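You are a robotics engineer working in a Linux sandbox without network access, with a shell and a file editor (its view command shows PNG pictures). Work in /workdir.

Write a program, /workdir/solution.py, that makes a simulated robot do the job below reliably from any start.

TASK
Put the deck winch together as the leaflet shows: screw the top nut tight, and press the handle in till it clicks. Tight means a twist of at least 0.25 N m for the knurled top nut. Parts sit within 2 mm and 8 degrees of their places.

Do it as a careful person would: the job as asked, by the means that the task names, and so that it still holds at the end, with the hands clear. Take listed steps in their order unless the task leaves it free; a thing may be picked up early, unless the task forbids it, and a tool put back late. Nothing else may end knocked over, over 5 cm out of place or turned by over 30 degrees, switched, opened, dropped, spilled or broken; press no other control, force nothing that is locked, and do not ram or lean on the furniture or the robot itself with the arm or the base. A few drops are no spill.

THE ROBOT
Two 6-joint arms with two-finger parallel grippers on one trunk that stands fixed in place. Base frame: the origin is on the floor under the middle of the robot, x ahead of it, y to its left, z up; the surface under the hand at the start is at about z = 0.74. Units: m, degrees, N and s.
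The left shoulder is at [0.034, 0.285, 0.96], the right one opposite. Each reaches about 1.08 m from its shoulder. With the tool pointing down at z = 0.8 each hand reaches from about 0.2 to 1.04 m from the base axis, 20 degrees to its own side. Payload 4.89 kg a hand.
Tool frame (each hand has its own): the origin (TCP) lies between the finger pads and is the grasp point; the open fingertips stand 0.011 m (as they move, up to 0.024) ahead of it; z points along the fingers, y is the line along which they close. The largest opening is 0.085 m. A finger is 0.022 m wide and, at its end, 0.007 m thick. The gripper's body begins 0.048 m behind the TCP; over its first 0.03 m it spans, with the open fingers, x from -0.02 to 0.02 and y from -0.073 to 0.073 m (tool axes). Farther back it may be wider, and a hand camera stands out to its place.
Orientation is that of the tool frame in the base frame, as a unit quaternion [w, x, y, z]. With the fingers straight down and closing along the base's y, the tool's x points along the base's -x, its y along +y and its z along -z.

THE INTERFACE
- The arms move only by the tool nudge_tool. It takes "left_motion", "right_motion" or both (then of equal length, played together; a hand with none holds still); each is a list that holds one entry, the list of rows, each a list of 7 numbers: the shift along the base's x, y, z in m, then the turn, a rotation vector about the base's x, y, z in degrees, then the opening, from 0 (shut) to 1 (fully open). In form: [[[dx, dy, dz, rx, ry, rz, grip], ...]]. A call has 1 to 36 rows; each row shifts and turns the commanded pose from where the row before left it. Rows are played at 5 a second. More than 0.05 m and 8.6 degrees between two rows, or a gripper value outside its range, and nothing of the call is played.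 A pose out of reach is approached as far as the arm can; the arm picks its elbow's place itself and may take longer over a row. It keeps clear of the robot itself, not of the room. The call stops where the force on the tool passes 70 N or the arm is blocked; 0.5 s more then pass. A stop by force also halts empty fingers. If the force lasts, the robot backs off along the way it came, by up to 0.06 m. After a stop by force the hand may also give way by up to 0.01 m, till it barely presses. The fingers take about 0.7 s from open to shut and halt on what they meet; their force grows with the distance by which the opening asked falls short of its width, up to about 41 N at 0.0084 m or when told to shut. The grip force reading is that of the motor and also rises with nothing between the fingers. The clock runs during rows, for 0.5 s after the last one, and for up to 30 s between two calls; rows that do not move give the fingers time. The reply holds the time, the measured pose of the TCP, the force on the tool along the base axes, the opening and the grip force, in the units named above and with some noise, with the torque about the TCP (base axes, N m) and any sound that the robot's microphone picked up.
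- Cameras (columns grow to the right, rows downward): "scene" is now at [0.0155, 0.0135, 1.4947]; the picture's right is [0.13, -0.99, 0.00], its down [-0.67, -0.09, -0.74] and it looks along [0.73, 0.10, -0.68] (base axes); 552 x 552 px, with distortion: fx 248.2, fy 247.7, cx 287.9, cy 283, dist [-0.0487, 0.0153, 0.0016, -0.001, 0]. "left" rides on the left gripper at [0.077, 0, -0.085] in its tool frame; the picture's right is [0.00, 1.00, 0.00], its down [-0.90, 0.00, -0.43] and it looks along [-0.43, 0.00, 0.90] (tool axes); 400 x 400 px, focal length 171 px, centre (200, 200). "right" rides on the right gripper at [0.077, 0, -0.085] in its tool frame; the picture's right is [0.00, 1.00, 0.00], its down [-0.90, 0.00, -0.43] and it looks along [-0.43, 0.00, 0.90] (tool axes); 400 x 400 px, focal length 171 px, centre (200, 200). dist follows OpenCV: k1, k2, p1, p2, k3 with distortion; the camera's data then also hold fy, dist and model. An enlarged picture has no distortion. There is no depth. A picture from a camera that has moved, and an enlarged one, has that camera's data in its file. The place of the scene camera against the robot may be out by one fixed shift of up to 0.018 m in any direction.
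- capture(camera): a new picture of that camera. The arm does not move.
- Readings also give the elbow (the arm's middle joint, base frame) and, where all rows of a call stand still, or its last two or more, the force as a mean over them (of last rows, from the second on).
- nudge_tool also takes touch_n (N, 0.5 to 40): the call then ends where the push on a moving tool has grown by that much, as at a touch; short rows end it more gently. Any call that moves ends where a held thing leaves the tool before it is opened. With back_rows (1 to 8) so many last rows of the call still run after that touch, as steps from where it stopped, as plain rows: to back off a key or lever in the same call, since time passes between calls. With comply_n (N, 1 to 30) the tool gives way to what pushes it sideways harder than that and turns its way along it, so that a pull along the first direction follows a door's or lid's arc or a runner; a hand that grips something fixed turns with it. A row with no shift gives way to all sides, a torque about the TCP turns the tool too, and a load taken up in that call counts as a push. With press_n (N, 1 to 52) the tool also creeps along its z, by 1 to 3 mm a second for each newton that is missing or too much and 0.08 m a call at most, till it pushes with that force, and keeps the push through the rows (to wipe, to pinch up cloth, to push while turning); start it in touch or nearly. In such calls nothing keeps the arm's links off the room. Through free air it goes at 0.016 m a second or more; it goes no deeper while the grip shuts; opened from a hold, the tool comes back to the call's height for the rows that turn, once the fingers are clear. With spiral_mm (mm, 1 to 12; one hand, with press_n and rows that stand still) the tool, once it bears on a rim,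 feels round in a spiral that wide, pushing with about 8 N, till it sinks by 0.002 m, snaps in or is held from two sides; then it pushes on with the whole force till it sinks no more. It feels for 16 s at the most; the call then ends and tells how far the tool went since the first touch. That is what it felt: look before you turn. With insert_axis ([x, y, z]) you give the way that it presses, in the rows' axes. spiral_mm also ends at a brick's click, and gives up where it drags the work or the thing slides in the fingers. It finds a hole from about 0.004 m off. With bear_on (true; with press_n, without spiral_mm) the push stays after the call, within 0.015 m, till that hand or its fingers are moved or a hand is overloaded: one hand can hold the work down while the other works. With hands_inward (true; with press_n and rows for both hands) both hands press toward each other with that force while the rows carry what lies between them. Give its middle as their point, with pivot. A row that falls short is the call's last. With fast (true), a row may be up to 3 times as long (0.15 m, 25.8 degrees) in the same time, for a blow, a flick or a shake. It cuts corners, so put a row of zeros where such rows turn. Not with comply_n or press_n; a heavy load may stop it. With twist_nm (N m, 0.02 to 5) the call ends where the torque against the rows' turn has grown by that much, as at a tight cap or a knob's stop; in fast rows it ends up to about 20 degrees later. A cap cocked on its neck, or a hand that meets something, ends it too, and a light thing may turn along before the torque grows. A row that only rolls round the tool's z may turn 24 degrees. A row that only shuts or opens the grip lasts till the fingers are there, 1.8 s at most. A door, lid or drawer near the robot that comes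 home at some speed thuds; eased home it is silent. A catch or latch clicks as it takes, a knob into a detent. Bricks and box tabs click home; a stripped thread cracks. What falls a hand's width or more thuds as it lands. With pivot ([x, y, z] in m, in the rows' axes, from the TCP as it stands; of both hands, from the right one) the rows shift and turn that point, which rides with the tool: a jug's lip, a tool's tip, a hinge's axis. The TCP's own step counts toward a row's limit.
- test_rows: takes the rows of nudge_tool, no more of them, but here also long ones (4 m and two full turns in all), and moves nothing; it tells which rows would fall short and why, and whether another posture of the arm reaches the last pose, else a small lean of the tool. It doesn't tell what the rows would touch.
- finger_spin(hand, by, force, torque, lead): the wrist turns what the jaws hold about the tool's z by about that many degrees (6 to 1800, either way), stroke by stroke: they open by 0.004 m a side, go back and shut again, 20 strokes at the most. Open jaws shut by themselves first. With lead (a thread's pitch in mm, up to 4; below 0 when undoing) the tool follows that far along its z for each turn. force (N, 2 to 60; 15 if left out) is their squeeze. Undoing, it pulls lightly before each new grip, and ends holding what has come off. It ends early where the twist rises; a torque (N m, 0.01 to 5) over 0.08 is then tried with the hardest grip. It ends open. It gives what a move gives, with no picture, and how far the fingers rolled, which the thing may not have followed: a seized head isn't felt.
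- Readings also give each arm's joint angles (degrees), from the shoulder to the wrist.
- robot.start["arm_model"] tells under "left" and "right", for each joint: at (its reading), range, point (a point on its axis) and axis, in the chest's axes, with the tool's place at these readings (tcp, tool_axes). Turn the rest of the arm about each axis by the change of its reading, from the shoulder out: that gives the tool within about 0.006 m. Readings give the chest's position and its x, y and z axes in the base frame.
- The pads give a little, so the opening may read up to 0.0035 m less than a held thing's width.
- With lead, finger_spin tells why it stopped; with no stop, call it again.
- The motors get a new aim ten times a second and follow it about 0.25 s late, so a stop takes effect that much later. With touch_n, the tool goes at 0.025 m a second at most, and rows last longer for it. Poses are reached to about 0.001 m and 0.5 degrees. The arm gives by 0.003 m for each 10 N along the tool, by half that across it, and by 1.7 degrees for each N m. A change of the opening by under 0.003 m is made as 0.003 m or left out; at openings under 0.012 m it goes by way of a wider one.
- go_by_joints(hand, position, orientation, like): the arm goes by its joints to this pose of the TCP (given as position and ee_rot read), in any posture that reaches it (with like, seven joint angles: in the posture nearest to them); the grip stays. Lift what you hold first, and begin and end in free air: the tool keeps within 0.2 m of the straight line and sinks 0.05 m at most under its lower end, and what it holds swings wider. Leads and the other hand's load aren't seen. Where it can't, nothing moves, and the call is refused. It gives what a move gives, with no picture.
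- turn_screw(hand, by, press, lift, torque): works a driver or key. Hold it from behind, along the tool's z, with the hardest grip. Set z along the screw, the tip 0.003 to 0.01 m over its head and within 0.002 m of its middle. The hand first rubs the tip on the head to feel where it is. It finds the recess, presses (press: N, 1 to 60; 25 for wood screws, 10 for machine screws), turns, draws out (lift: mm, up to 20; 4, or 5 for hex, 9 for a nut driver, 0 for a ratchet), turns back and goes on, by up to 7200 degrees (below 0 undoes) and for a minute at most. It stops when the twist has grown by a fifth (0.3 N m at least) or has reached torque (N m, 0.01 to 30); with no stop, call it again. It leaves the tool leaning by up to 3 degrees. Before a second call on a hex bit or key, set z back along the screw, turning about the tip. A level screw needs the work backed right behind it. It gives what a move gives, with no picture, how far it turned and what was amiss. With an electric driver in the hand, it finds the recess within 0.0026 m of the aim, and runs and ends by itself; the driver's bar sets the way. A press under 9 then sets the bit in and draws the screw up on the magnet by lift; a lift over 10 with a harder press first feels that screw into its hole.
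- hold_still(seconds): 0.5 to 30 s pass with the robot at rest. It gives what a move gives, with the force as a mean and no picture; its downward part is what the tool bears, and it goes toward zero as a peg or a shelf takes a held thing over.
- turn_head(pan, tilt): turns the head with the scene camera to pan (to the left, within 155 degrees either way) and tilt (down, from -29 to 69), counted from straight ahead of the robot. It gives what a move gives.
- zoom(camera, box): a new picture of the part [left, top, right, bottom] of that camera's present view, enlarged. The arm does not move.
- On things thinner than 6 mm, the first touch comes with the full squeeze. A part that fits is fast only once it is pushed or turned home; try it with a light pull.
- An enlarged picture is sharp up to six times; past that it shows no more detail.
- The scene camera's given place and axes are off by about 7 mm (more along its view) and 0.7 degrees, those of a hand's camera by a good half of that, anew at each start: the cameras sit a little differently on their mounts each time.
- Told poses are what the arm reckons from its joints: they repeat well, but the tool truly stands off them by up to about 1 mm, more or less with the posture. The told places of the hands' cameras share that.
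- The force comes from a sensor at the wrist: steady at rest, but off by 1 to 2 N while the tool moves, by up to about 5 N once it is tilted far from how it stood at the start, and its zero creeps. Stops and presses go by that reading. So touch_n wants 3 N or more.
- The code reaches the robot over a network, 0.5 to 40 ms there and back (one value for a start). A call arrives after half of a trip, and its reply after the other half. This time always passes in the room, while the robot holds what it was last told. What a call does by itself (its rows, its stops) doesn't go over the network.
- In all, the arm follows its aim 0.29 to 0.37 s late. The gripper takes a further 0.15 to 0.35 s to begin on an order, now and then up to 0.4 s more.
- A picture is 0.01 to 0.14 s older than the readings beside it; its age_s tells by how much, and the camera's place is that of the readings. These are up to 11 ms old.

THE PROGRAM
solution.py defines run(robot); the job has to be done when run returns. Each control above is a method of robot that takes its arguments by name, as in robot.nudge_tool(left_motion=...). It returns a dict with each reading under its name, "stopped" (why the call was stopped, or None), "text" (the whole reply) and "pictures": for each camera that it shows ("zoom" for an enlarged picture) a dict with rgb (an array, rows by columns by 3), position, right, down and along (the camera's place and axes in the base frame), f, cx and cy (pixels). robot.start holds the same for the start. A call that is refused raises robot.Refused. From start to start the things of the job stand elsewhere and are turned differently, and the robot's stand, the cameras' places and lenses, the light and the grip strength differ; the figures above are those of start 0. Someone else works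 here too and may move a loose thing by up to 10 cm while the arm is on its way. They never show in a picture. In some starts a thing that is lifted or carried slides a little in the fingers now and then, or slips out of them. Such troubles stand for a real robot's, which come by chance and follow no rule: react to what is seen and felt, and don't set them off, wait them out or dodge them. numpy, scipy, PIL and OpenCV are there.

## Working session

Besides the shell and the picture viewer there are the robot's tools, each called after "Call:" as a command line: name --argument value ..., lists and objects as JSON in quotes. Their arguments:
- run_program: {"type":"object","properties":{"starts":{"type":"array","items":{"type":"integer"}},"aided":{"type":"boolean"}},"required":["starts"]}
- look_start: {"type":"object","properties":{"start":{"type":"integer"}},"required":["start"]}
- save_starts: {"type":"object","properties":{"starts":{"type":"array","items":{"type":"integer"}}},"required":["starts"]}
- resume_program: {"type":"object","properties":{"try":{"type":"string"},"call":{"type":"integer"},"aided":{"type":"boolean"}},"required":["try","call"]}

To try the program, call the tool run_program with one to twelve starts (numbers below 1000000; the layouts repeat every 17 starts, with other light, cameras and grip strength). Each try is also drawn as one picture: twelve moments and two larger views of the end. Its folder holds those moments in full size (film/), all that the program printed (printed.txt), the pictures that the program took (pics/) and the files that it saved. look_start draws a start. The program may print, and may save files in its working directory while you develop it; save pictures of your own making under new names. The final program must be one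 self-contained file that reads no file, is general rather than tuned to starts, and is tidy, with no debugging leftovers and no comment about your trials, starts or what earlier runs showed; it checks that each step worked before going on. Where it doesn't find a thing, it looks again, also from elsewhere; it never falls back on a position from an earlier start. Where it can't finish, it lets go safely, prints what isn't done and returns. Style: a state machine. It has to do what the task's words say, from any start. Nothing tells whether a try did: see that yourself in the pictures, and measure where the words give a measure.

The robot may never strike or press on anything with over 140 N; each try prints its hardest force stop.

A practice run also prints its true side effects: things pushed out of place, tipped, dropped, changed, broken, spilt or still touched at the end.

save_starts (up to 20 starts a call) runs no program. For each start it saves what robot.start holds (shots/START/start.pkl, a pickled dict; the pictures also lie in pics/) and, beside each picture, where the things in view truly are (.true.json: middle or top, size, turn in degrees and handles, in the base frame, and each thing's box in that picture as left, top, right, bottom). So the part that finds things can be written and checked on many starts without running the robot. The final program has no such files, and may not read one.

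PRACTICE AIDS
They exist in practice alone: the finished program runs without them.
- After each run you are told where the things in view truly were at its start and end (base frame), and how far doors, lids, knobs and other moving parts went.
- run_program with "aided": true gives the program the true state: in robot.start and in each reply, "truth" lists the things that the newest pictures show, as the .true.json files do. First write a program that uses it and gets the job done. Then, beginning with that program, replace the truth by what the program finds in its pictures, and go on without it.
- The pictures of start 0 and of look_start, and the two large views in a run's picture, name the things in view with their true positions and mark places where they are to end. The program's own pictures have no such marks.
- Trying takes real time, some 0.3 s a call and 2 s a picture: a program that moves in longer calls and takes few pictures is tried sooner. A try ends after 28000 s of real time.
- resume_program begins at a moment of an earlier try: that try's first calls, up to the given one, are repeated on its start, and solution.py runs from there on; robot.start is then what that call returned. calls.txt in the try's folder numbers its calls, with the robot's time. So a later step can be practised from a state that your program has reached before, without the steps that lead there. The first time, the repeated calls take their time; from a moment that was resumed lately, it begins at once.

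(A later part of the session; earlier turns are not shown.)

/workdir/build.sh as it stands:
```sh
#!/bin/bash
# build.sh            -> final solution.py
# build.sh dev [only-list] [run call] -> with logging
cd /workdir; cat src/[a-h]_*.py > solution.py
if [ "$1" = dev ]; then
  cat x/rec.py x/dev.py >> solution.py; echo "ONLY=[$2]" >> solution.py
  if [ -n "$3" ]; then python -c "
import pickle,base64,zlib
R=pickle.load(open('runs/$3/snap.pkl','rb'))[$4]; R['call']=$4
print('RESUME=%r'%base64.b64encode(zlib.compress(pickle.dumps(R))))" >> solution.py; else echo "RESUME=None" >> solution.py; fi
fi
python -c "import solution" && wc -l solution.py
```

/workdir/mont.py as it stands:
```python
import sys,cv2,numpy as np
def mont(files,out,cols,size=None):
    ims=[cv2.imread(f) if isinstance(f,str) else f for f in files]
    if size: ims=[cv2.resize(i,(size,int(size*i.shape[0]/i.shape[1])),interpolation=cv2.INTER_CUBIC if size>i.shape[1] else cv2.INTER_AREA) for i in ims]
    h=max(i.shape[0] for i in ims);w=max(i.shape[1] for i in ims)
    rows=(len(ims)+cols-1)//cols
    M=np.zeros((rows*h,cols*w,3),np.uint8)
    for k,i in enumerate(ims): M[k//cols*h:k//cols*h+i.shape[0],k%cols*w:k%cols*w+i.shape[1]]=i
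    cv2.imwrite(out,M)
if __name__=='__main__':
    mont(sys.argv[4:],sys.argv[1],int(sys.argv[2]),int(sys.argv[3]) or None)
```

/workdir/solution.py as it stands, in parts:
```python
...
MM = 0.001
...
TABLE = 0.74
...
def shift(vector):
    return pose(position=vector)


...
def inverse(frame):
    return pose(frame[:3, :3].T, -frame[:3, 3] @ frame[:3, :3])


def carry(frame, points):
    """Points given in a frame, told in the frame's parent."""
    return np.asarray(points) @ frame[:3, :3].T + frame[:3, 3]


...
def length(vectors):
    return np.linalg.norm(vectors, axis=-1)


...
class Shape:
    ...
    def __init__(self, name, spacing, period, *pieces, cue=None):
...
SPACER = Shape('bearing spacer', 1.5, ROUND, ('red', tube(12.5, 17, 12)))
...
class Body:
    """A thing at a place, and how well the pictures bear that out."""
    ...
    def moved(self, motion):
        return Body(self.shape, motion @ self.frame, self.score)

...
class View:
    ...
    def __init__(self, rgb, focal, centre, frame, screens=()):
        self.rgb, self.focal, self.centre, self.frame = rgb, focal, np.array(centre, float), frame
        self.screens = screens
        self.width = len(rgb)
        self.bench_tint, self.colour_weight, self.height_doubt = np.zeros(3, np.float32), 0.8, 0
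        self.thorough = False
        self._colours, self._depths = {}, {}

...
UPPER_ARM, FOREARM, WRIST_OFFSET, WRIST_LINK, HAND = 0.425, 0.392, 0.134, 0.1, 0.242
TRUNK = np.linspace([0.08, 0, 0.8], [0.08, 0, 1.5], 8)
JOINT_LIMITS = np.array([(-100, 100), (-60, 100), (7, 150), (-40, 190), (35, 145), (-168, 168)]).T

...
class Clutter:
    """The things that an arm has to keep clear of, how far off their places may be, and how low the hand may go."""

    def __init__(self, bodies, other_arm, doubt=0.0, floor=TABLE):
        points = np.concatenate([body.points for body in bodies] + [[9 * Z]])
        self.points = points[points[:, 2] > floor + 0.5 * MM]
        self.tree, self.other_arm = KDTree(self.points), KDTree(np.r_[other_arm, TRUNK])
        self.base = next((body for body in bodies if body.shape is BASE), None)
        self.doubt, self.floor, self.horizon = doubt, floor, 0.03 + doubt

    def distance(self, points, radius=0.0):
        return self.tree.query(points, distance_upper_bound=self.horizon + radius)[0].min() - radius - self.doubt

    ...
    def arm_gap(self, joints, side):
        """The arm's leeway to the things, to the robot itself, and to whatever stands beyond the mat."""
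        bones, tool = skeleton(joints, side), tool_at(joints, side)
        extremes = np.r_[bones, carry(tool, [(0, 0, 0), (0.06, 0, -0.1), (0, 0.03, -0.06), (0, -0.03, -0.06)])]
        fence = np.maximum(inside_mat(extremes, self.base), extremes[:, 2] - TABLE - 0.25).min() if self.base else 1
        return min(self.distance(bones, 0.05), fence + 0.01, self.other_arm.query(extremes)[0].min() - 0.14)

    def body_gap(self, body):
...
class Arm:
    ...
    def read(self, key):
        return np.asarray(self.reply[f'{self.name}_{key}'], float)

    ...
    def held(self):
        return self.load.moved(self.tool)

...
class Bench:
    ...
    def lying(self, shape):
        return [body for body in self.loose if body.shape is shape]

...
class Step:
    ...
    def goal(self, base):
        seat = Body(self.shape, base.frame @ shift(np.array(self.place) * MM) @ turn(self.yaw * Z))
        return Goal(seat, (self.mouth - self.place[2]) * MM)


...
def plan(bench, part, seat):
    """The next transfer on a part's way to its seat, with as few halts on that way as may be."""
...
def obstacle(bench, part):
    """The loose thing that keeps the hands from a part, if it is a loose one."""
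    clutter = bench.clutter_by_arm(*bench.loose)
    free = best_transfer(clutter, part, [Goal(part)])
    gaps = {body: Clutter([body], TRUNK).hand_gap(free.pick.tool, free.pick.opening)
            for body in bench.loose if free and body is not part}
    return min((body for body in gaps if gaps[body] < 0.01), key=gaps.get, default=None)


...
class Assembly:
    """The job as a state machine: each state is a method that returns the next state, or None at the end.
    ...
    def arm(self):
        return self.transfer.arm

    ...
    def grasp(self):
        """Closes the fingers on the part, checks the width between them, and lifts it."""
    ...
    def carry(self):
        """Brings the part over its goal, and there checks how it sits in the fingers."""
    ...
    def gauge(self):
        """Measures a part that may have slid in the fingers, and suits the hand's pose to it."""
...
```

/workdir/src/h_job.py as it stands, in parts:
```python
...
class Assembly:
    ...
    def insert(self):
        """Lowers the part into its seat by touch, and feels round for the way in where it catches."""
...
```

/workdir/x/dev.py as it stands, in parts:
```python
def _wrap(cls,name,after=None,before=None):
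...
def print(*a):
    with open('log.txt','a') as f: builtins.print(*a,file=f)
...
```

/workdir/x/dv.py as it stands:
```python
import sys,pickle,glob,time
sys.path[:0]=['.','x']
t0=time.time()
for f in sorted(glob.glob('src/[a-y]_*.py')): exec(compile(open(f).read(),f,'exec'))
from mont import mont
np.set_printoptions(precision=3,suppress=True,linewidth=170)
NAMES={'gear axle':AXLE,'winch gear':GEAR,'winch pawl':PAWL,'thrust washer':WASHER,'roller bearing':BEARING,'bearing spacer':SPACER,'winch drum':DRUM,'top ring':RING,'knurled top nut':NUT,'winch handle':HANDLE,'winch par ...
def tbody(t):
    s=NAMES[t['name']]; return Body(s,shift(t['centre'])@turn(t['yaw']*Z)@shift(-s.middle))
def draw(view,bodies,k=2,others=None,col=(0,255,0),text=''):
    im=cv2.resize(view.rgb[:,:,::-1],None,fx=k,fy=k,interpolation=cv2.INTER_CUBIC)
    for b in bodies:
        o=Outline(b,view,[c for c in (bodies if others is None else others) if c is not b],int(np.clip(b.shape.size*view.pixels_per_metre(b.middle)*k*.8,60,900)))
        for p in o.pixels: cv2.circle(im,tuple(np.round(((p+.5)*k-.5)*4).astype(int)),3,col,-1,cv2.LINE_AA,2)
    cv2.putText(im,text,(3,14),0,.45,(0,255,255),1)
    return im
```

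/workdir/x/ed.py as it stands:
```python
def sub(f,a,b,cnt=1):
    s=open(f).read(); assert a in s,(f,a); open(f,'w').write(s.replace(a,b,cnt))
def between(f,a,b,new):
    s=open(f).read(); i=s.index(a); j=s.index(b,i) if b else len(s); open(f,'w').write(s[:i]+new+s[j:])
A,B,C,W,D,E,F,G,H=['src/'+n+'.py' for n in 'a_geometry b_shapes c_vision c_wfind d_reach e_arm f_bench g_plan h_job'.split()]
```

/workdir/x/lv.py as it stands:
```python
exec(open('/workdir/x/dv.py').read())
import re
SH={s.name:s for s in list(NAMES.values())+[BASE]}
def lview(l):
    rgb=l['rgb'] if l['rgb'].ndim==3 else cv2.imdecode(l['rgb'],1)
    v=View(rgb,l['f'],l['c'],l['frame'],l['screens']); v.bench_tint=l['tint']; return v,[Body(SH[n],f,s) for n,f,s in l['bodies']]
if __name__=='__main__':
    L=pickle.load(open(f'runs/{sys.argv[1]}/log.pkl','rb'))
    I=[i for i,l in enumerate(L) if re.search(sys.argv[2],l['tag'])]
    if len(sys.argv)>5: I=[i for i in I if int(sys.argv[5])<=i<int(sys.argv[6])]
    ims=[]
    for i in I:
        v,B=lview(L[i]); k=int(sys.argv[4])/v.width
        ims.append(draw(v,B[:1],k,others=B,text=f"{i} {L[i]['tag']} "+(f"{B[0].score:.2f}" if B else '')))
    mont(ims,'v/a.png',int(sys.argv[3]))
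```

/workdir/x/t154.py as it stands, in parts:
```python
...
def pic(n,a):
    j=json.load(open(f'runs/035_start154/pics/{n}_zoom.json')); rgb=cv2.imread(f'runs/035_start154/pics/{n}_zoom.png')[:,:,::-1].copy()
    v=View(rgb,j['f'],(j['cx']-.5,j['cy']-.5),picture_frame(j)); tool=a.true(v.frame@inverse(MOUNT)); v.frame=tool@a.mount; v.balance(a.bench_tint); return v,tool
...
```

```bash
cd /workdir && grep -n "TRUNK" src/*.py && python - <<'E'
exec(open('x/ed.py').read())
sub(D,"TRUNK = np.linspace([0.08, 0, 0.8], [0.08, 0, 1.5], 8)\n","TRUNK = np.array([0.08, 0])\n")
sub(D,"def __init__(self, bodies, other_arm, doubt=0.0, floor=TABLE):","def __init__(self, bodies, other_arm=(9 * Z,), doubt=0.0, floor=TABLE):")
sub(D,"KDTree(np.r_[other_arm, TRUNK])","KDTree(other_arm)")
sub(D,"""        return min(self.distance(bones, 0.05), fence + 0.01, self.other_arm.query(extremes)[0].min() - 0.14)
""","""        itself = min(self.other_arm.query(extremes)[0].min() - 0.16, length(extremes[:, :2] - TRUNK).min() - 0.14)
        return min(self.distance(bones, 0.05), fence + 0.01, itself)
""")
sub(G,"Clutter([body], TRUNK)","Clutter([body])")
E
./build.sh && python x/lint.py && awk 'length>120' solution.py | wc -l; grep -n -B6 -A3 "236 SHORT" runs/036_start152/log.txt | cut -c1-200
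```

```text
src/d_reach.py:8:TRUNK = np.linspace([0.08, 0, 0.8], [0.08, 0, 1.5], 8)
src/d_reach.py:82:        self.tree, self.other_arm = KDTree(self.points), KDTree(np.r_[other_arm, TRUNK])
src/g_plan.py:364:    gaps = {body: Clutter([body], TRUNK).hand_gap(free.pick.tool, free.pick.opening)
2178 solution.py
blank runs 0 trailing 0
0
129-[229 t597 r544 c69] insert thrust washer
130-   230 touch_=4 [-0.08  0.1  86.8  -0.16  0.34  0.14] F [-1.5  0.9 -1.2] M [-0.17 -0.28  0.03] w 42.0 41.9 
131-   231 touch_=4 [ 0.02 -0.   80.39 -0.16  0.34  0.14] F [-1.5  0.7 -1.2] M [-0.15 -0.28  0.05] w 42.0 41.9 
132-   232 touch_=4 [ 0.12  0.1  61.19 -0.16  0.34  0.14] F [-1.4  1.2 -1.1] M [-0.2  -0.26 -0.01] w 42.0 41.9 ['stopped in row 8 (left hand): TOUCH']
133-   233 press_=9 spiral=2 [-0.08  1.5  -0.43 -1.17 -1.36 -0.89] F [-8.5 -9.6  5.8] M [-0.33 -0.26 -0.06] w 42.0 41.6 ['the left tool went since the first touch: [-0.0004, 0.0011, -0.0003]']
134-   234 touch_=4 [-0.19  1.5  -0.33 -1.37 -1.16 -0.07] F [-8.9 -9.7  8.5] M [-0.36 -0.36 -0.11] w 42.0 41.9 
135:   236 SHORT [ 30.  42.  86. 166.  81. -12.] [ 2.61  5.2  -6.    0.55 -0.15  0.5 ] F [-1.6  0.5 -1.9] M [-0.18 -0.32  0.03] w 49.6 0.0 
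136-[237 t633 r585 c69] inspect thrust washer
137-   sits True 0.93 [ 0.    0.   -0.34 -1.38 -1.6   1.91] err [-0.  -0.4  0.5] tt 0
138-The thrust washer is in place.
```

```bash
cd /workdir && ./build.sh dev "" 036_start154 260 && cat >> solution.py <<'E'
LIMIT=5400
_run=run
def run(robot):
    real={k:v for k,v in robot.start.items() if k!='pictures'}
    loc=Assembly.locate
    def first(s):
        Assembly.locate=loc; b=s.bench
        for a in b.arms: a.reply=real; a.aim=a.told
        s.part=b.lying(SPACER)[0]; s.last_place=s.part.middle; s.transfer=t=plan(b,s.part,s.seat)
        t.arm.load=Body(SPACER,inverse(t.grasp.frame)); t.arm.opening=t.grasp.width-.012; b.loose.remove(s.part)
        print('resumed',t.arm.name,t.arm.held.middle,t.arm.width); s.steps=s.steps[:2]
        return s.carry
    Assembly.locate=first
    _run(robot)
E
python -c "import solution"
```

```text
2303 solution.py
```

Call:
resume_program --try "035_start154" --call 265 --aided true

```text
start 154: the program ran to its end; ended at 805 s after 31 calls; force stops 0; side effects: none; picture: runs/038_start154/film.png
truly, at the start (base frame, m): gear axle middle [0.635, -0.162, 0.754], turned -153.0 degrees; winch gear middle [0.519, -0.011, 0.747], turned -9.0 degrees; roller bearing middle [0.663, -0.272, 0.751], turned -155.0 degrees; winch gear middle [0.751, 0.309, 0.747], turned -70.0 degrees; winch pawl middle [0.858, -0.016, 0.75], turned -156.0 degrees; roller bearing middle [0.599, -0.115, 0.751], turned 89.0 degrees; thrust washer middle [0.858, 0.167, 0.763], turned -90.0 degrees; bearing spacer middle [1.008, -0.019, 0.746], turned 92.0 degrees; winch drum middle [0.625, -0.383, 0.784], turned 121.0 degrees; top ring middle [0.855, 0.075, 0.765], turned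 -90.0 degrees; knurled top nut middle [0.687, 0.104, 0.746], turned -138.0 degrees; winch handle middle [0.855, -0.428, 0.797], turned -85.0 degrees; handle rest middle [0.855, -0.426, 0.754], turned -85.0 degrees; winch parts board middle [0.81, 0.115, 0.753], turned -90.0 degrees
truly, at the end (base frame, m): gear axle middle [0.79, -0.132, 0.778], turned -96.0 degrees; winch gear middle [0.791, -0.068, 0.781], turned -39.0 degrees; roller bearing middle [0.79, -0.1, 0.84], turned -144.0 degrees; gear axle middle [0.79, -0.068, 0.778], turned -106.0 degrees; winch gear middle [0.791, -0.132, 0.781], turned 21.0 degrees; winch pawl middle [0.757, -0.096, 0.774], turned 90.0 degrees; roller bearing middle [0.79, -0.1, 0.806], turned 92.0 degrees; thrust washer middle [0.79, -0.1, 0.792], turned -130.0 degrees; bearing spacer middle [0.79, -0.1, 0.823], turned 74.0 degrees; winch drum middle [0.625, -0.383, 0.784], turned 121.0 degrees; top ring middle [0.855, 0.075, 0.765], turned -90.0 degrees; knurled top nut middle [0.687, 0.104, 0.746], turned -138.0 degrees; winch handle middle [0.855, -0.428, 0.797], turned -85.0 degrees
truly, parts that move: anchor down button slides from 0 (shut) to 3 (open) mm: -0 at the start, -0 to -0 on the way, -0 at the end
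left 0
```

```bash
cd /workdir && cut -c1-200 runs/038_start154/log.txt
```

```text
resumed left [ 0.79 -0.1   0.9 ] 0.0328
[260 t726 r566 c2] carry bearing spacer
   load True 0.97 [-0.63 -0.03 -0.41 -0.14 -1.59  0.1 ] nominal err [ 2.5 -1.3 -1.8] tt 3
[262 t729 r571 c2] insert bearing spacer
   263 touch_=4 [ 0.07  0.09 58.97  0.04 -0.02 -0.32] F [-1.9  0.2  0.4] M [ 0.   -0.13  0.09] w 32.8 38.8 
   264 touch_=4 [ 0.37 -0.01 53.77  0.04 -0.02 -0.32] F [-2.1  0.2  0.5] M [ 0.03 -0.13  0.1 ] w 32.8 38.7 
   265 touch_=4 [ 1.17 -0.71 32.58 -0.16 -0.38 -0.38] F [-1.1 -0.7  0.4] M [-0.01 -0.2   0.08] w 32.8 38.6 ['stopped in row 10 (left hand): TOUCH']
   266 press_=9 spiral=2 [ 2.66 -1.    0.19 -0.24 -0.25 -0.78] F [-1.9  0.2  1.7] M [ 0.   -0.15  0.11] w 32.8 38.2 ['the left tool went since the first touch: [0.0019, -0.0007, -0.0327]', 'stopped in
   267 touch_=4 [ 2.56 -1.1   0.29 -0.24 -0.25 -0.78] F [-1.7 -0.5  1.3] M [-0.01 -0.17  0.12] w 32.8 38.5 ['stopped in row 5 (left hand): TOUCH']
[269 t749 r599 c2] inspect bearing spacer
   sits True 0.92 [ 0.    0.   -0.08 -0.6  -0.15  4.02] err [ 0.4 -0.4  0. ] tt 0
The bearing spacer is in place.
[270 t749 r599 c2] locate roller bearing
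   study roller bearing 0.90 [ 663.2 -272.2  751. ] yaw -42 tilt 0 err [ 0.2 -0.2  0. ] tt 0
[275 t766 r613 c4] approach roller bearing
   plan right pick lean 0 put lean 0 w 36.0 cost 0.00 0.00 0.00 goal 0.0 
[278 t772 r618 c4] grasp roller bearing
   279 touch_=6 [ 0.23  0.11 -0.4  -0.17  0.03  0.26] F [-0.2 -0.7 -0.1] M [ 0.08 -0.04  0.03] w 52.0 0.1 
[281 t780 r626 c4] carry roller bearing
   load True 0.92 [ 0.24  0.1   0.18  0.17 -1.23  0.02] nominal err [ 1.   0.3 -0.7] tt 0
[283 t784 r632 c4] insert roller bearing
   284 touch_=4 [-0.32  0.49 47.44  0.13 -0.09  0.15] F [ 0.3 -0.3 -0.5] M [0.03 0.03 0.02] w 35.5 40.6 
   285 touch_=4 [-0.63  0.38 41.04  0.13 -0.09  0.15] F [-0.1 -0.6 -0.5] M [ 0.06 -0.03  0.05] w 35.5 40.6 
   286 touch_=4 [-0.08  0.17  6.55  0.13 -0.09  0.15] F [ 0.1 -1.2 -0.7] M [ 0.15 -0.01  0.03] w 35.5 40.7 
   287 touch_=4 [-0.09  0.27 -0.45  0.13 -0.09  0.15] F [ 0.1 -1.   0.7] M [ 0.09 -0.01  0.01] w 35.5 40.8 ['stopped in row 11 (right hand): TOUCH']
[289 t799 r651 c4] inspect roller bearing
   sits True 0.86 [ 0.    0.   -0.33 -0.97  0.24  2.87] err [ 0.4 -0.4  0. ] tt 0
The roller bearing is in place.
[290 t799 r652 c4] finish 
The winch is together, its nut is tight and its handle has clicked in.
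```

```bash
cd /workdir && python - <<'E'
s=open('solution.py').read()
s=s.replace("s.steps=s.steps[:2]\n        return s.carry","s.steps=s.steps[:1]\n        s.gauge(); return s.put_aside")
open('solution.py','w').write(s)
E
tail -8 solution.py; python -c "import solution"
```

```text
        Assembly.locate=loc; b=s.bench
        for a in b.arms: a.reply=real; a.aim=a.told
        s.part=b.lying(SPACER)[0]; s.last_place=s.part.middle; s.transfer=t=plan(b,s.part,s.seat)
        t.arm.load=Body(SPACER,inverse(t.grasp.frame)); t.arm.opening=t.grasp.width-.012; b.loose.remove(s.part)
        print('resumed',t.arm.name,t.arm.held.middle,t.arm.width); s.steps=s.steps[:1]
        s.gauge(); return s.put_aside
    Assembly.locate=first
    _run(robot)
```

Call:
resume_program --try "035_start154" --call 265 --aided true

```text
start 154: the program ran to its end; ended at 813 s after 31 calls; force stops 0; side effects: none; picture: runs/039_start154/film.png
truly, at the start (base frame, m): gear axle middle [0.635, -0.162, 0.754], turned -153.0 degrees; winch gear middle [0.519, -0.011, 0.747], turned -9.0 degrees; roller bearing middle [0.663, -0.272, 0.751], turned -155.0 degrees; winch gear middle [0.751, 0.309, 0.747], turned -70.0 degrees; winch pawl middle [0.858, -0.016, 0.75], turned -156.0 degrees; roller bearing middle [0.599, -0.115, 0.751], turned 89.0 degrees; thrust washer middle [0.858, 0.167, 0.763], turned -90.0 degrees; bearing spacer middle [1.008, -0.019, 0.746], turned 92.0 degrees; winch drum middle [0.625, -0.383, 0.784], turned 121.0 degrees; top ring middle [0.855, 0.075, 0.765], turned -90.0 degrees; knurled top nut middle [0.687, 0.104, 0.746], turned -138.0 degrees; winch handle middle [0.855, -0.428, 0.797], turned -85.0 degrees; handle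 rest middle [0.855, -0.426, 0.754], turned -85.0 degrees; winch parts board middle [0.81, 0.115, 0.753], turned -90.0 degrees
truly, at the end (base frame, m): gear axle middle [0.79, -0.132, 0.778], turned -96.0 degrees; winch gear middle [0.791, -0.068, 0.781], turned -39.0 degrees; winch pawl middle [0.823, -0.104, 0.774], turned -90.0 degrees; roller bearing middle [0.663, -0.272, 0.751], turned -155.0 degrees; gear axle middle [0.79, -0.068, 0.778], turned -106.0 degrees; winch gear middle [0.791, -0.132, 0.781], turned 21.0 degrees; winch pawl middle [0.757, -0.096, 0.774], turned 90.0 degrees; roller bearing middle [0.79, -0.1, 0.806], turned 92.0 degrees; thrust washer middle [0.79, -0.1, 0.792], turned -130.0 degrees; bearing spacer middle [0.79, -0.1, 0.823], turned 61.0 degrees; winch drum middle [0.625, -0.383, 0.784], turned 121.0 degrees; top ring middle [0.855, 0.075, 0.765], turned -90.0 degrees; knurled top nut middle [0.687, 0.104, 0.746], turned -138.0 degrees; winch handle middle [0.855, -0.428, 0.797], turned -85.0 degrees
left 0
```

```bash
cd /workdir && cut -c1-200 runs/039_start154/log.txt
```

```text
resumed left [ 0.79 -0.1   0.9 ] 0.0328
[260 t726 r5 c2] gauge bearing spacer
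   gauged 1.03 [ -0.27  -0.09   0.56 -14.65   0.09 -18.66] err [ 0.4 -0.4  0. ] tt 0
[265 t742 r24 c4] put_aside bearing spacer
[266 t744 r27 c4] set_down bearing spacer
   267 touch_=4 [-0.01  0.03  5.42  0.05 -0.13 -0.31] F [-1.8  0.   0.3] M [ 0.03 -0.09  0.13] w 32.8 38.6 
   268 touch_=4 [ 0.28 -0.27  0.12  0.01 -0.11 -0.21] F [-2.  -0.2  0.9] M [ 0.02 -0.16  0.16] w 32.8 38.4 ['stopped in row 10 (left hand): TOUCH']
[270 t752 r34 c4] locate bearing spacer
   study bearing spacer 1.05 [619.9 -99.5 746. ] yaw -85 tilt 0 err [-0.1 -0.5  0. ] tt 0
[275 t771 r48 c6] approach bearing spacer
   plan right pick lean 0 put lean 0 w 34.0 cost 0.00 0.00 0.32 goal 0.0 
[278 t779 r52 c6] grasp bearing spacer
   279 touch_=6 [ 0.08 -0.12  0.48 -0.06  0.02  0.07] F [ 0.4 -0.9 -0.1] M [0.1  0.03 0.02] w 49.9 0.1 
[281 t787 r59 c6] carry bearing spacer
   load True 0.94 [ 0.07  0.1   0.05  0.17 -2.21  0.05] nominal err [ 0.6 -0.5  0.2] tt 0
[283 t791 r64 c7] insert bearing spacer
   284 touch_=4 [ 0.36 -0.03 59.17 -0.13  0.1  -0.12] F [ 0.3 -0.6 -0.1] M [0.06 0.04 0.03] w 32.8 40.5 
   285 touch_=4 [ 0.36 -0.13 54.27 -0.13  0.1  -0.12] F [-0.3 -0.5 -0.5] M [ 0.05 -0.04  0.02] w 32.8 40.4 
   286 touch_=4 [ 0.28 -0.15  6.28 -0.13  0.1  -0.12] F [-0.2 -0.5 -0.5] M [ 0.05 -0.05  0.  ] w 32.8 40.2 
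   287 touch_=4 [ 0.28  0.05  0.09 -0.13  0.1  -0.24] F [-0.2 -0.9  0.6] M [ 0.09 -0.02  0.02] w 32.8 40.1 ['stopped in row 11 (right hand): TOUCH']
[289 t808 r80 c7] inspect bearing spacer
   sits True 0.95 [-0.    0.   -0.47  0.63  0.56 -2.65] err [ 0.4 -0.4  0. ] tt 0
The bearing spacer is in place.
[290 t808 r80 c7] finish 
The winch is together, its nut is tight and its handle has clicked in.
```

```bash
cd /workdir && python - <<'E'
exec(open('x/lv.py').read().split("if __name__")[0])
import json
ims=[]
for n in 309,311,313:
    im=cv2.resize(cv2.imread(f'runs/035_start154/pics/{n}_zoom.png'),(480,480)); cv2.putText(im,'failed %d'%n,(3,14),0,.5,(0,255,255),1); ims.append(im)
    print(open(f'runs/035_start154/pics/{n}_zoom.json').read())
for r,i in ('038',0),('039',0),('039',1):
    l=pickle.load(open(f'runs/{r}_start154/log.pkl','rb'))[i]; v,B=lview(l); ims.append(draw(v,B[:1],480/v.width,text=r+' '+l['tag'])); print(v.focal,v.centre,v.frame[:3,3],l['told'][:3,3])
mont(ims,'v/a.png',3)
E
```

```text
{"position": [0.6841, -0.0405, 0.9435], "right": [0.4957, 0.8685, -0.0032], "down": [0.3847, -0.2164, 0.8973], "along": [0.7786, -0.446, -0.4414], "f": 685.6, "cx": 184.2, "cy": 109.6, "age_s": 0.076}
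{"position": [0.5138, -0.0406, 0.8586], "right": [0.4959, 0.8683, -0.0033], "down": [0.385, -0.2165, 0.8972], "along": [0.7784, -0.4461, -0.4417], "f": 570.8, "cx": 186.8, "cy": 124.7, "age_s": 0.064}
{"position": [0.7018, -0.1487, 1.1724], "right": [-0.5006, -0.8657, -0.0036], "down": [-0.8122, 0.4682, 0.3481], "along": [-0.2997, 0.1771, -0.9375], "f": 1027.8, "cx": 198.2, "cy": 289.7, "age_s": 0.087}
685.6 [183.1 106.3] [ 0.683 -0.041  0.945] [ 0.783 -0.096  0.924]
570.3 [185.7 122. ] [ 0.512 -0.041  0.861] [ 0.613 -0.096  0.84 ]
1027.8 [193.8 682.6] [ 0.618 -0.1    1.115] [ 0.697 -0.101  1.031]
```

View /workdir/v/a.png

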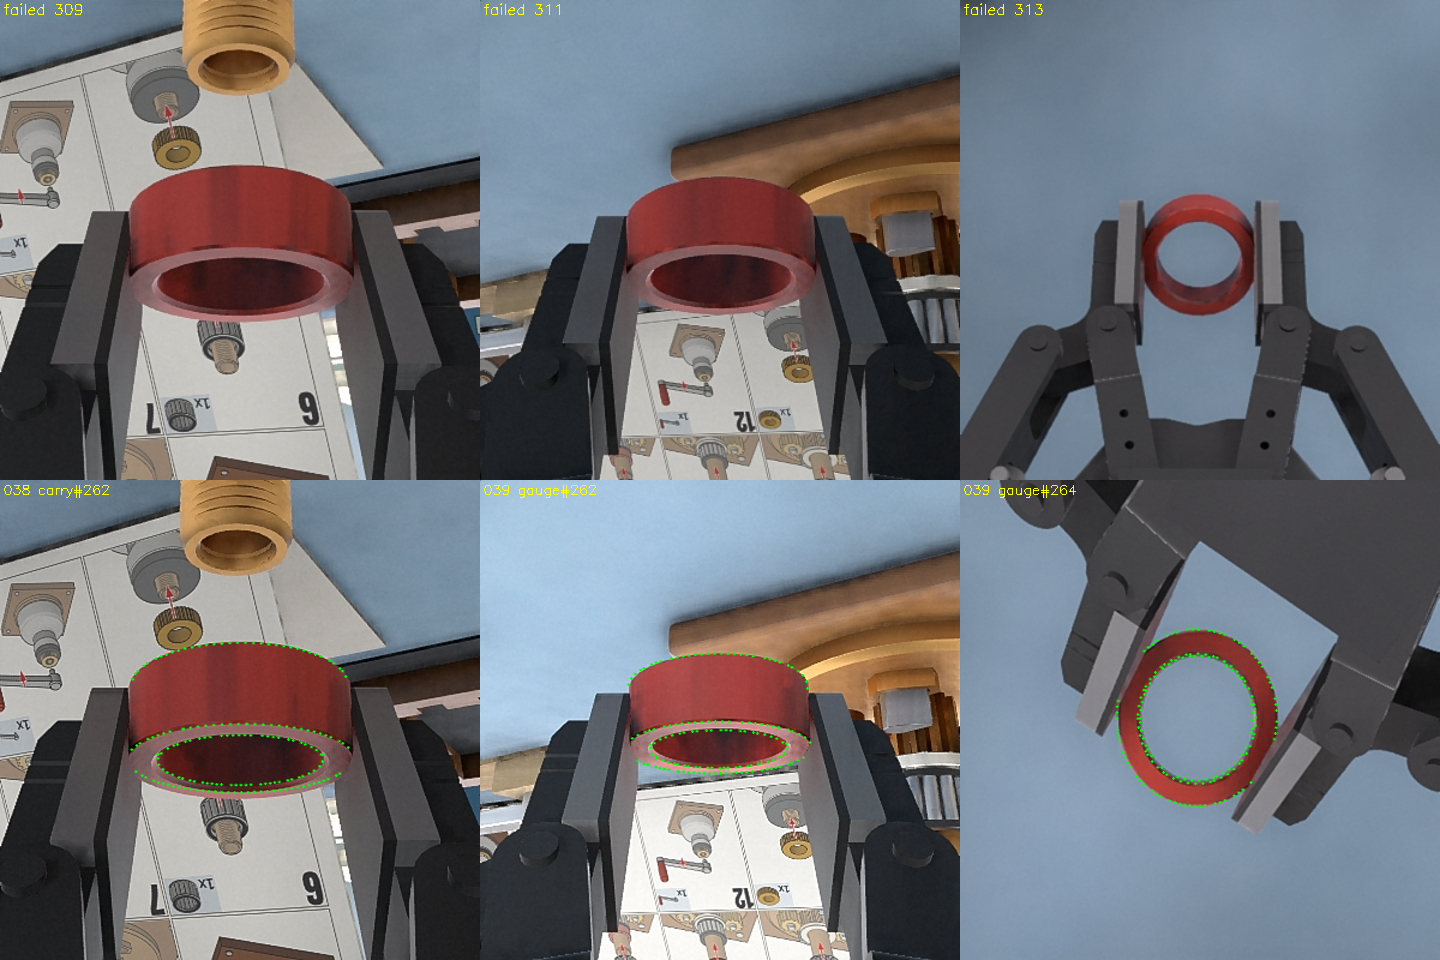

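```bash
cd /workdir && python - <<'E'
s=open('solution.py').read()
s=s.replace("s.gauge(); return s.put_aside","s.carry(); return s.gauge")
open('solution.py','w').write(s)
E
python -c "import solution"
```

```text
(no output)
```

Call:
resume_program --try "035_start154" --call 266 --aided true

```text
start 154: the program ran to its end; ended at 773 s after 16 calls; force stops 0; side effects: none; picture: runs/040_start154/film.png
truly, at the start (base frame, m): gear axle middle [0.635, -0.162, 0.754], turned -153.0 degrees; winch gear middle [0.519, -0.011, 0.747], turned -9.0 degrees; roller bearing middle [0.663, -0.272, 0.751], turned -155.0 degrees; winch gear middle [0.751, 0.309, 0.747], turned -70.0 degrees; winch pawl middle [0.858, -0.016, 0.75], turned -156.0 degrees; roller bearing middle [0.599, -0.115, 0.751], turned 89.0 degrees; thrust washer middle [0.858, 0.167, 0.763], turned -90.0 degrees; bearing spacer middle [1.008, -0.019, 0.746], turned 92.0 degrees; winch drum middle [0.625, -0.383, 0.784], turned 121.0 degrees; top ring middle [0.855, 0.075, 0.765], turned -90.0 degrees; knurled top nut middle [0.687, 0.104, 0.746], turned -138.0 degrees; winch handle middle [0.855, -0.428, 0.797], turned -85.0 degrees; handle rest middle [0.855, -0.426, 0.754], turned -85.0 degrees; winch parts board middle [0.81, 0.115, 0.753], turned -90.0 degrees
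truly, at the end (base frame, m): gear axle middle [0.79, -0.132, 0.778], turned -96.0 degrees; winch gear middle [0.791, -0.068, 0.781], turned -39.0 degrees; winch pawl middle [0.823, -0.104, 0.774], turned -90.0 degrees; roller bearing middle [0.663, -0.272, 0.751], turned -155.0 degrees; gear axle middle [0.79, -0.068, 0.778], turned -106.0 degrees; winch gear middle [0.791, -0.132, 0.781], turned 21.0 degrees; winch pawl middle [0.757, -0.096, 0.774], turned 90.0 degrees; roller bearing middle [0.79, -0.1, 0.806], turned 92.0 degrees; thrust washer middle [0.79, -0.1, 0.792], turned -130.0 degrees; bearing spacer middle [0.79, -0.1, 0.823], turned 74.0 degrees; winch drum middle [0.625, -0.383, 0.784], turned 121.0 degrees; top ring middle [0.855, 0.075, 0.765], turned -90.0 degrees; knurled top nut middle [0.687, 0.104, 0.746], turned -138.0 degrees; winch handle middle [0.855, -0.428, 0.797], turned -85.0 degrees
left 0
```

```bash
cd /workdir && cut -c1-200 runs/040_start154/log.txt
```

```text
resumed left [ 0.79 -0.1   0.9 ] 0.0328
[260 t726 r5 c2] carry bearing spacer
   load True 0.90 [ 0.55  0.08  0.37 -0.01  2.19  0.04] nominal err [ 0.7 -0.3  0.2] tt 0
[262 t729 r9 c2] gauge bearing spacer
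   gauged 1.03 [ -0.32  -0.02   0.67  -9.74   0.1  -12.44] err [ 0.4 -0.4  0.1] tt 0
[267 t745 r28 c5] carry bearing spacer
[268 t749 r32 c5] insert bearing spacer
   269 touch_=4 [ 0.4   0.11 59.56  0.29  0.04 -0.45] F [-2.5  0.3  0.2] M [-0.02 -0.2   0.1 ] w 32.8 38.3 
   270 touch_=4 [ 0.3   0.01 53.16  0.29  0.04 -0.45] F [-1.8  0.   0.2] M [ 0.01 -0.15  0.11] w 32.8 38.7 
   271 touch_=4 [ 0.29 -0.18  7.27  0.26  0.09  0.03] F [-2.2  0.2  0.1] M [-0.02 -0.16  0.09] w 32.8 38.2 
   272 touch_=4 [ 0.28  0.12  0.07  0.12 -0.02 -0.03] F [-1.8  0.1  1. ] M [ 0.   -0.18  0.09] w 32.8 39.0 ['stopped in row 13 (left hand): TOUCH']
[274 t766 r49 c5] inspect bearing spacer
   sits True 0.89 [ 0.   -0.   -0.14 -1.2  -0.58  0.18] err [ 0.4 -0.4  0. ] tt 0
The bearing spacer is in place.
[275 t766 r50 c5] finish 
The winch is together, its nut is tight and its handle has clicked in.
```

```bash
cd /workdir && python - <<'E'
s=open('solution.py').read()
s=s.replace("s.carry(); return s.gauge","t.arm.load=t.arm.load.moved(shift(-4*MM*Z)); return s.put_aside")
s=s.replace("    Assembly.locate=first\n","    Assembly.locate=first\n    _wrap(Assembly,'set_down',before=lambda s:print('goal bottom',(s.transfer.goal.body.bottom-TABLE)/MM))\n")
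open('solution.py','w').write(s)
E
python -c "import solution"
```

```text
(no output)
```

Call:
resume_program --try "035_start154" --call 266 --aided true

```text
start 154: the program ran to its end; ended at 799 s after 26 calls; force stops 0; side effects: none; picture: runs/041_start154/film.png
truly, at the start (base frame, m): gear axle middle [0.635, -0.162, 0.754], turned -153.0 degrees; winch gear middle [0.519, -0.011, 0.747], turned -9.0 degrees; roller bearing middle [0.663, -0.272, 0.751], turned -155.0 degrees; winch gear middle [0.751, 0.309, 0.747], turned -70.0 degrees; winch pawl middle [0.858, -0.016, 0.75], turned -156.0 degrees; roller bearing middle [0.599, -0.115, 0.751], turned 89.0 degrees; thrust washer middle [0.858, 0.167, 0.763], turned -90.0 degrees; bearing spacer middle [1.008, -0.019, 0.746], turned 92.0 degrees; winch drum middle [0.625, -0.383, 0.784], turned 121.0 degrees; top ring middle [0.855, 0.075, 0.765], turned -90.0 degrees; knurled top nut middle [0.687, 0.104, 0.746], turned -138.0 degrees; winch handle middle [0.855, -0.428, 0.797], turned -85.0 degrees; handle rest middle [0.855, -0.426, 0.754], turned -85.0 degrees; winch parts board middle [0.81, 0.115, 0.753], turned -90.0 degrees
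truly, at the end (base frame, m): gear axle middle [0.79, -0.132, 0.778], turned -96.0 degrees; winch gear middle [0.791, -0.068, 0.781], turned -39.0 degrees; winch pawl middle [0.823, -0.104, 0.774], turned -90.0 degrees; roller bearing middle [0.663, -0.272, 0.751], turned -155.0 degrees; gear axle middle [0.79, -0.068, 0.778], turned -106.0 degrees; winch gear middle [0.791, -0.132, 0.781], turned 21.0 degrees; winch pawl middle [0.757, -0.096, 0.774], turned 90.0 degrees; roller bearing middle [0.79, -0.1, 0.806], turned 92.0 degrees; thrust washer middle [0.79, -0.1, 0.792], turned -130.0 degrees; bearing spacer middle [0.79, -0.1, 0.823], turned 72.0 degrees; winch drum middle [0.625, -0.383, 0.784], turned 121.0 degrees; top ring middle [0.855, 0.075, 0.765], turned -90.0 degrees; knurled top nut middle [0.687, 0.104, 0.746], turned -138.0 degrees; winch handle middle [0.855, -0.428, 0.797], turned -85.0 degrees
left 0
```

```bash
cd /workdir && cut -c1-200 runs/041_start154/log.txt
```

```text
resumed left [ 0.79 -0.1   0.9 ] 0.0328
[260 t726 r6 c2] put_aside bearing spacer
goal bottom 3.0000000000000027
[261 t730 r12 c2] set_down bearing spacer
   262 touch_=4 [-0.4   0.18  6.29  0.05 -0.02 -0.27] F [-1.9  0.3  0.1] M [-0.04 -0.15  0.07] w 32.8 38.6 
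   263 touch_=4 [-0.2   0.08  0.39  0.05 -0.02 -0.27] F [-1.7 -0.1  1.1] M [-0.02 -0.14  0.09] w 32.8 38.3 ['stopped in row 10 (left hand): TOUCH']
[265 t738 r19 c2] locate bearing spacer
   study bearing spacer 1.03 [ 622.  -101.3  746. ] yaw -102 tilt 0 err [-0.  -0.3  0. ] tt 0
[270 t757 r33 c4] approach bearing spacer
   plan right pick lean 0 put lean 0 w 34.0 cost 0.00 0.00 0.32 goal 0.0 
[273 t765 r38 c4] grasp bearing spacer
   274 touch_=6 [ 0.98  0.39  0.68  0.19 -0.06 -0.26] F [ 0.1 -0.4 -0.3] M [0.02 0.   0.03] w 49.9 0.1 
[276 t772 r45 c4] carry bearing spacer
   load True 0.96 [-0.23  0.08 -0.17  0.14 -2.19  0.05] nominal err [0.2 0.3 0.1] tt 0
[278 t777 r50 c4] insert bearing spacer
   279 touch_=4 [ 0.16 -0.32 59.37 -0.14  0.22 -0.14] F [ 0.4 -0.5  0. ] M [0.02 0.04 0.01] w 33.9 41.3 
   280 touch_=4 [-0.05 -0.53 53.47 -0.14  0.22 -0.14] F [ 0.2 -0.9 -0.5] M [0.09 0.03 0.03] w 33.9 40.8 
   281 touch_=4 [ 0.18 -0.44  4.79 -0.14  0.22 -0.14] F [ 0.2 -0.9 -0.2] M [0.09 0.01 0.  ] w 33.9 40.9 
   282 touch_=4 [ 0.37 -0.24 -0.21 -0.14  0.22 -0.14] F [ 0.2 -0.6  0.2] M [ 0.06 -0.01  0.04] w 33.9 41.1 ['stopped in row 10 (right hand): TOUCH']
[284 t793 r64 c4] inspect bearing spacer
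   sits True 0.95 [ 0.   -0.   -0.1   1.25  0.97 -4.86] err [ 0.4 -0.4  0. ] tt 0
The bearing spacer is in place.
[285 t793 r65 c4] finish 
The winch is together, its nut is tight and its handle has clicked in.
```

```bash
cd /workdir && ./build.sh && cat > x/cs.py <<'E'
# contact sheet of a final-build run's pictures: cs.py run first last (indices from the end if negative)
import cv2,sys,glob
sys.path.insert(0,'x')
from mont import mont
F=sorted(glob.glob(f'runs/{sys.argv[1]}/pics/*_zoom.png')); print(len(F)); ims=[]
for i in range(len(F))[int(sys.argv[2]):int(sys.argv[3]) or None]:
    im=cv2.resize(cv2.imread(F[i]),(220,220),interpolation=cv2.INTER_AREA); cv2.putText(im,f'{i} {F[i][-12:-9]}',(3,14),0,.5,(0,255,255),1); ims.append(im)
mont(ims,sys.argv[4] if len(sys.argv)>4 else 'v/a.png',7)
E
python x/cs.py 035_start150 -38 -10 v/a.png; python x/cs.py 035_start153 -62 -34 v/b.png
```

```text
2178 solution.py
135
125
```

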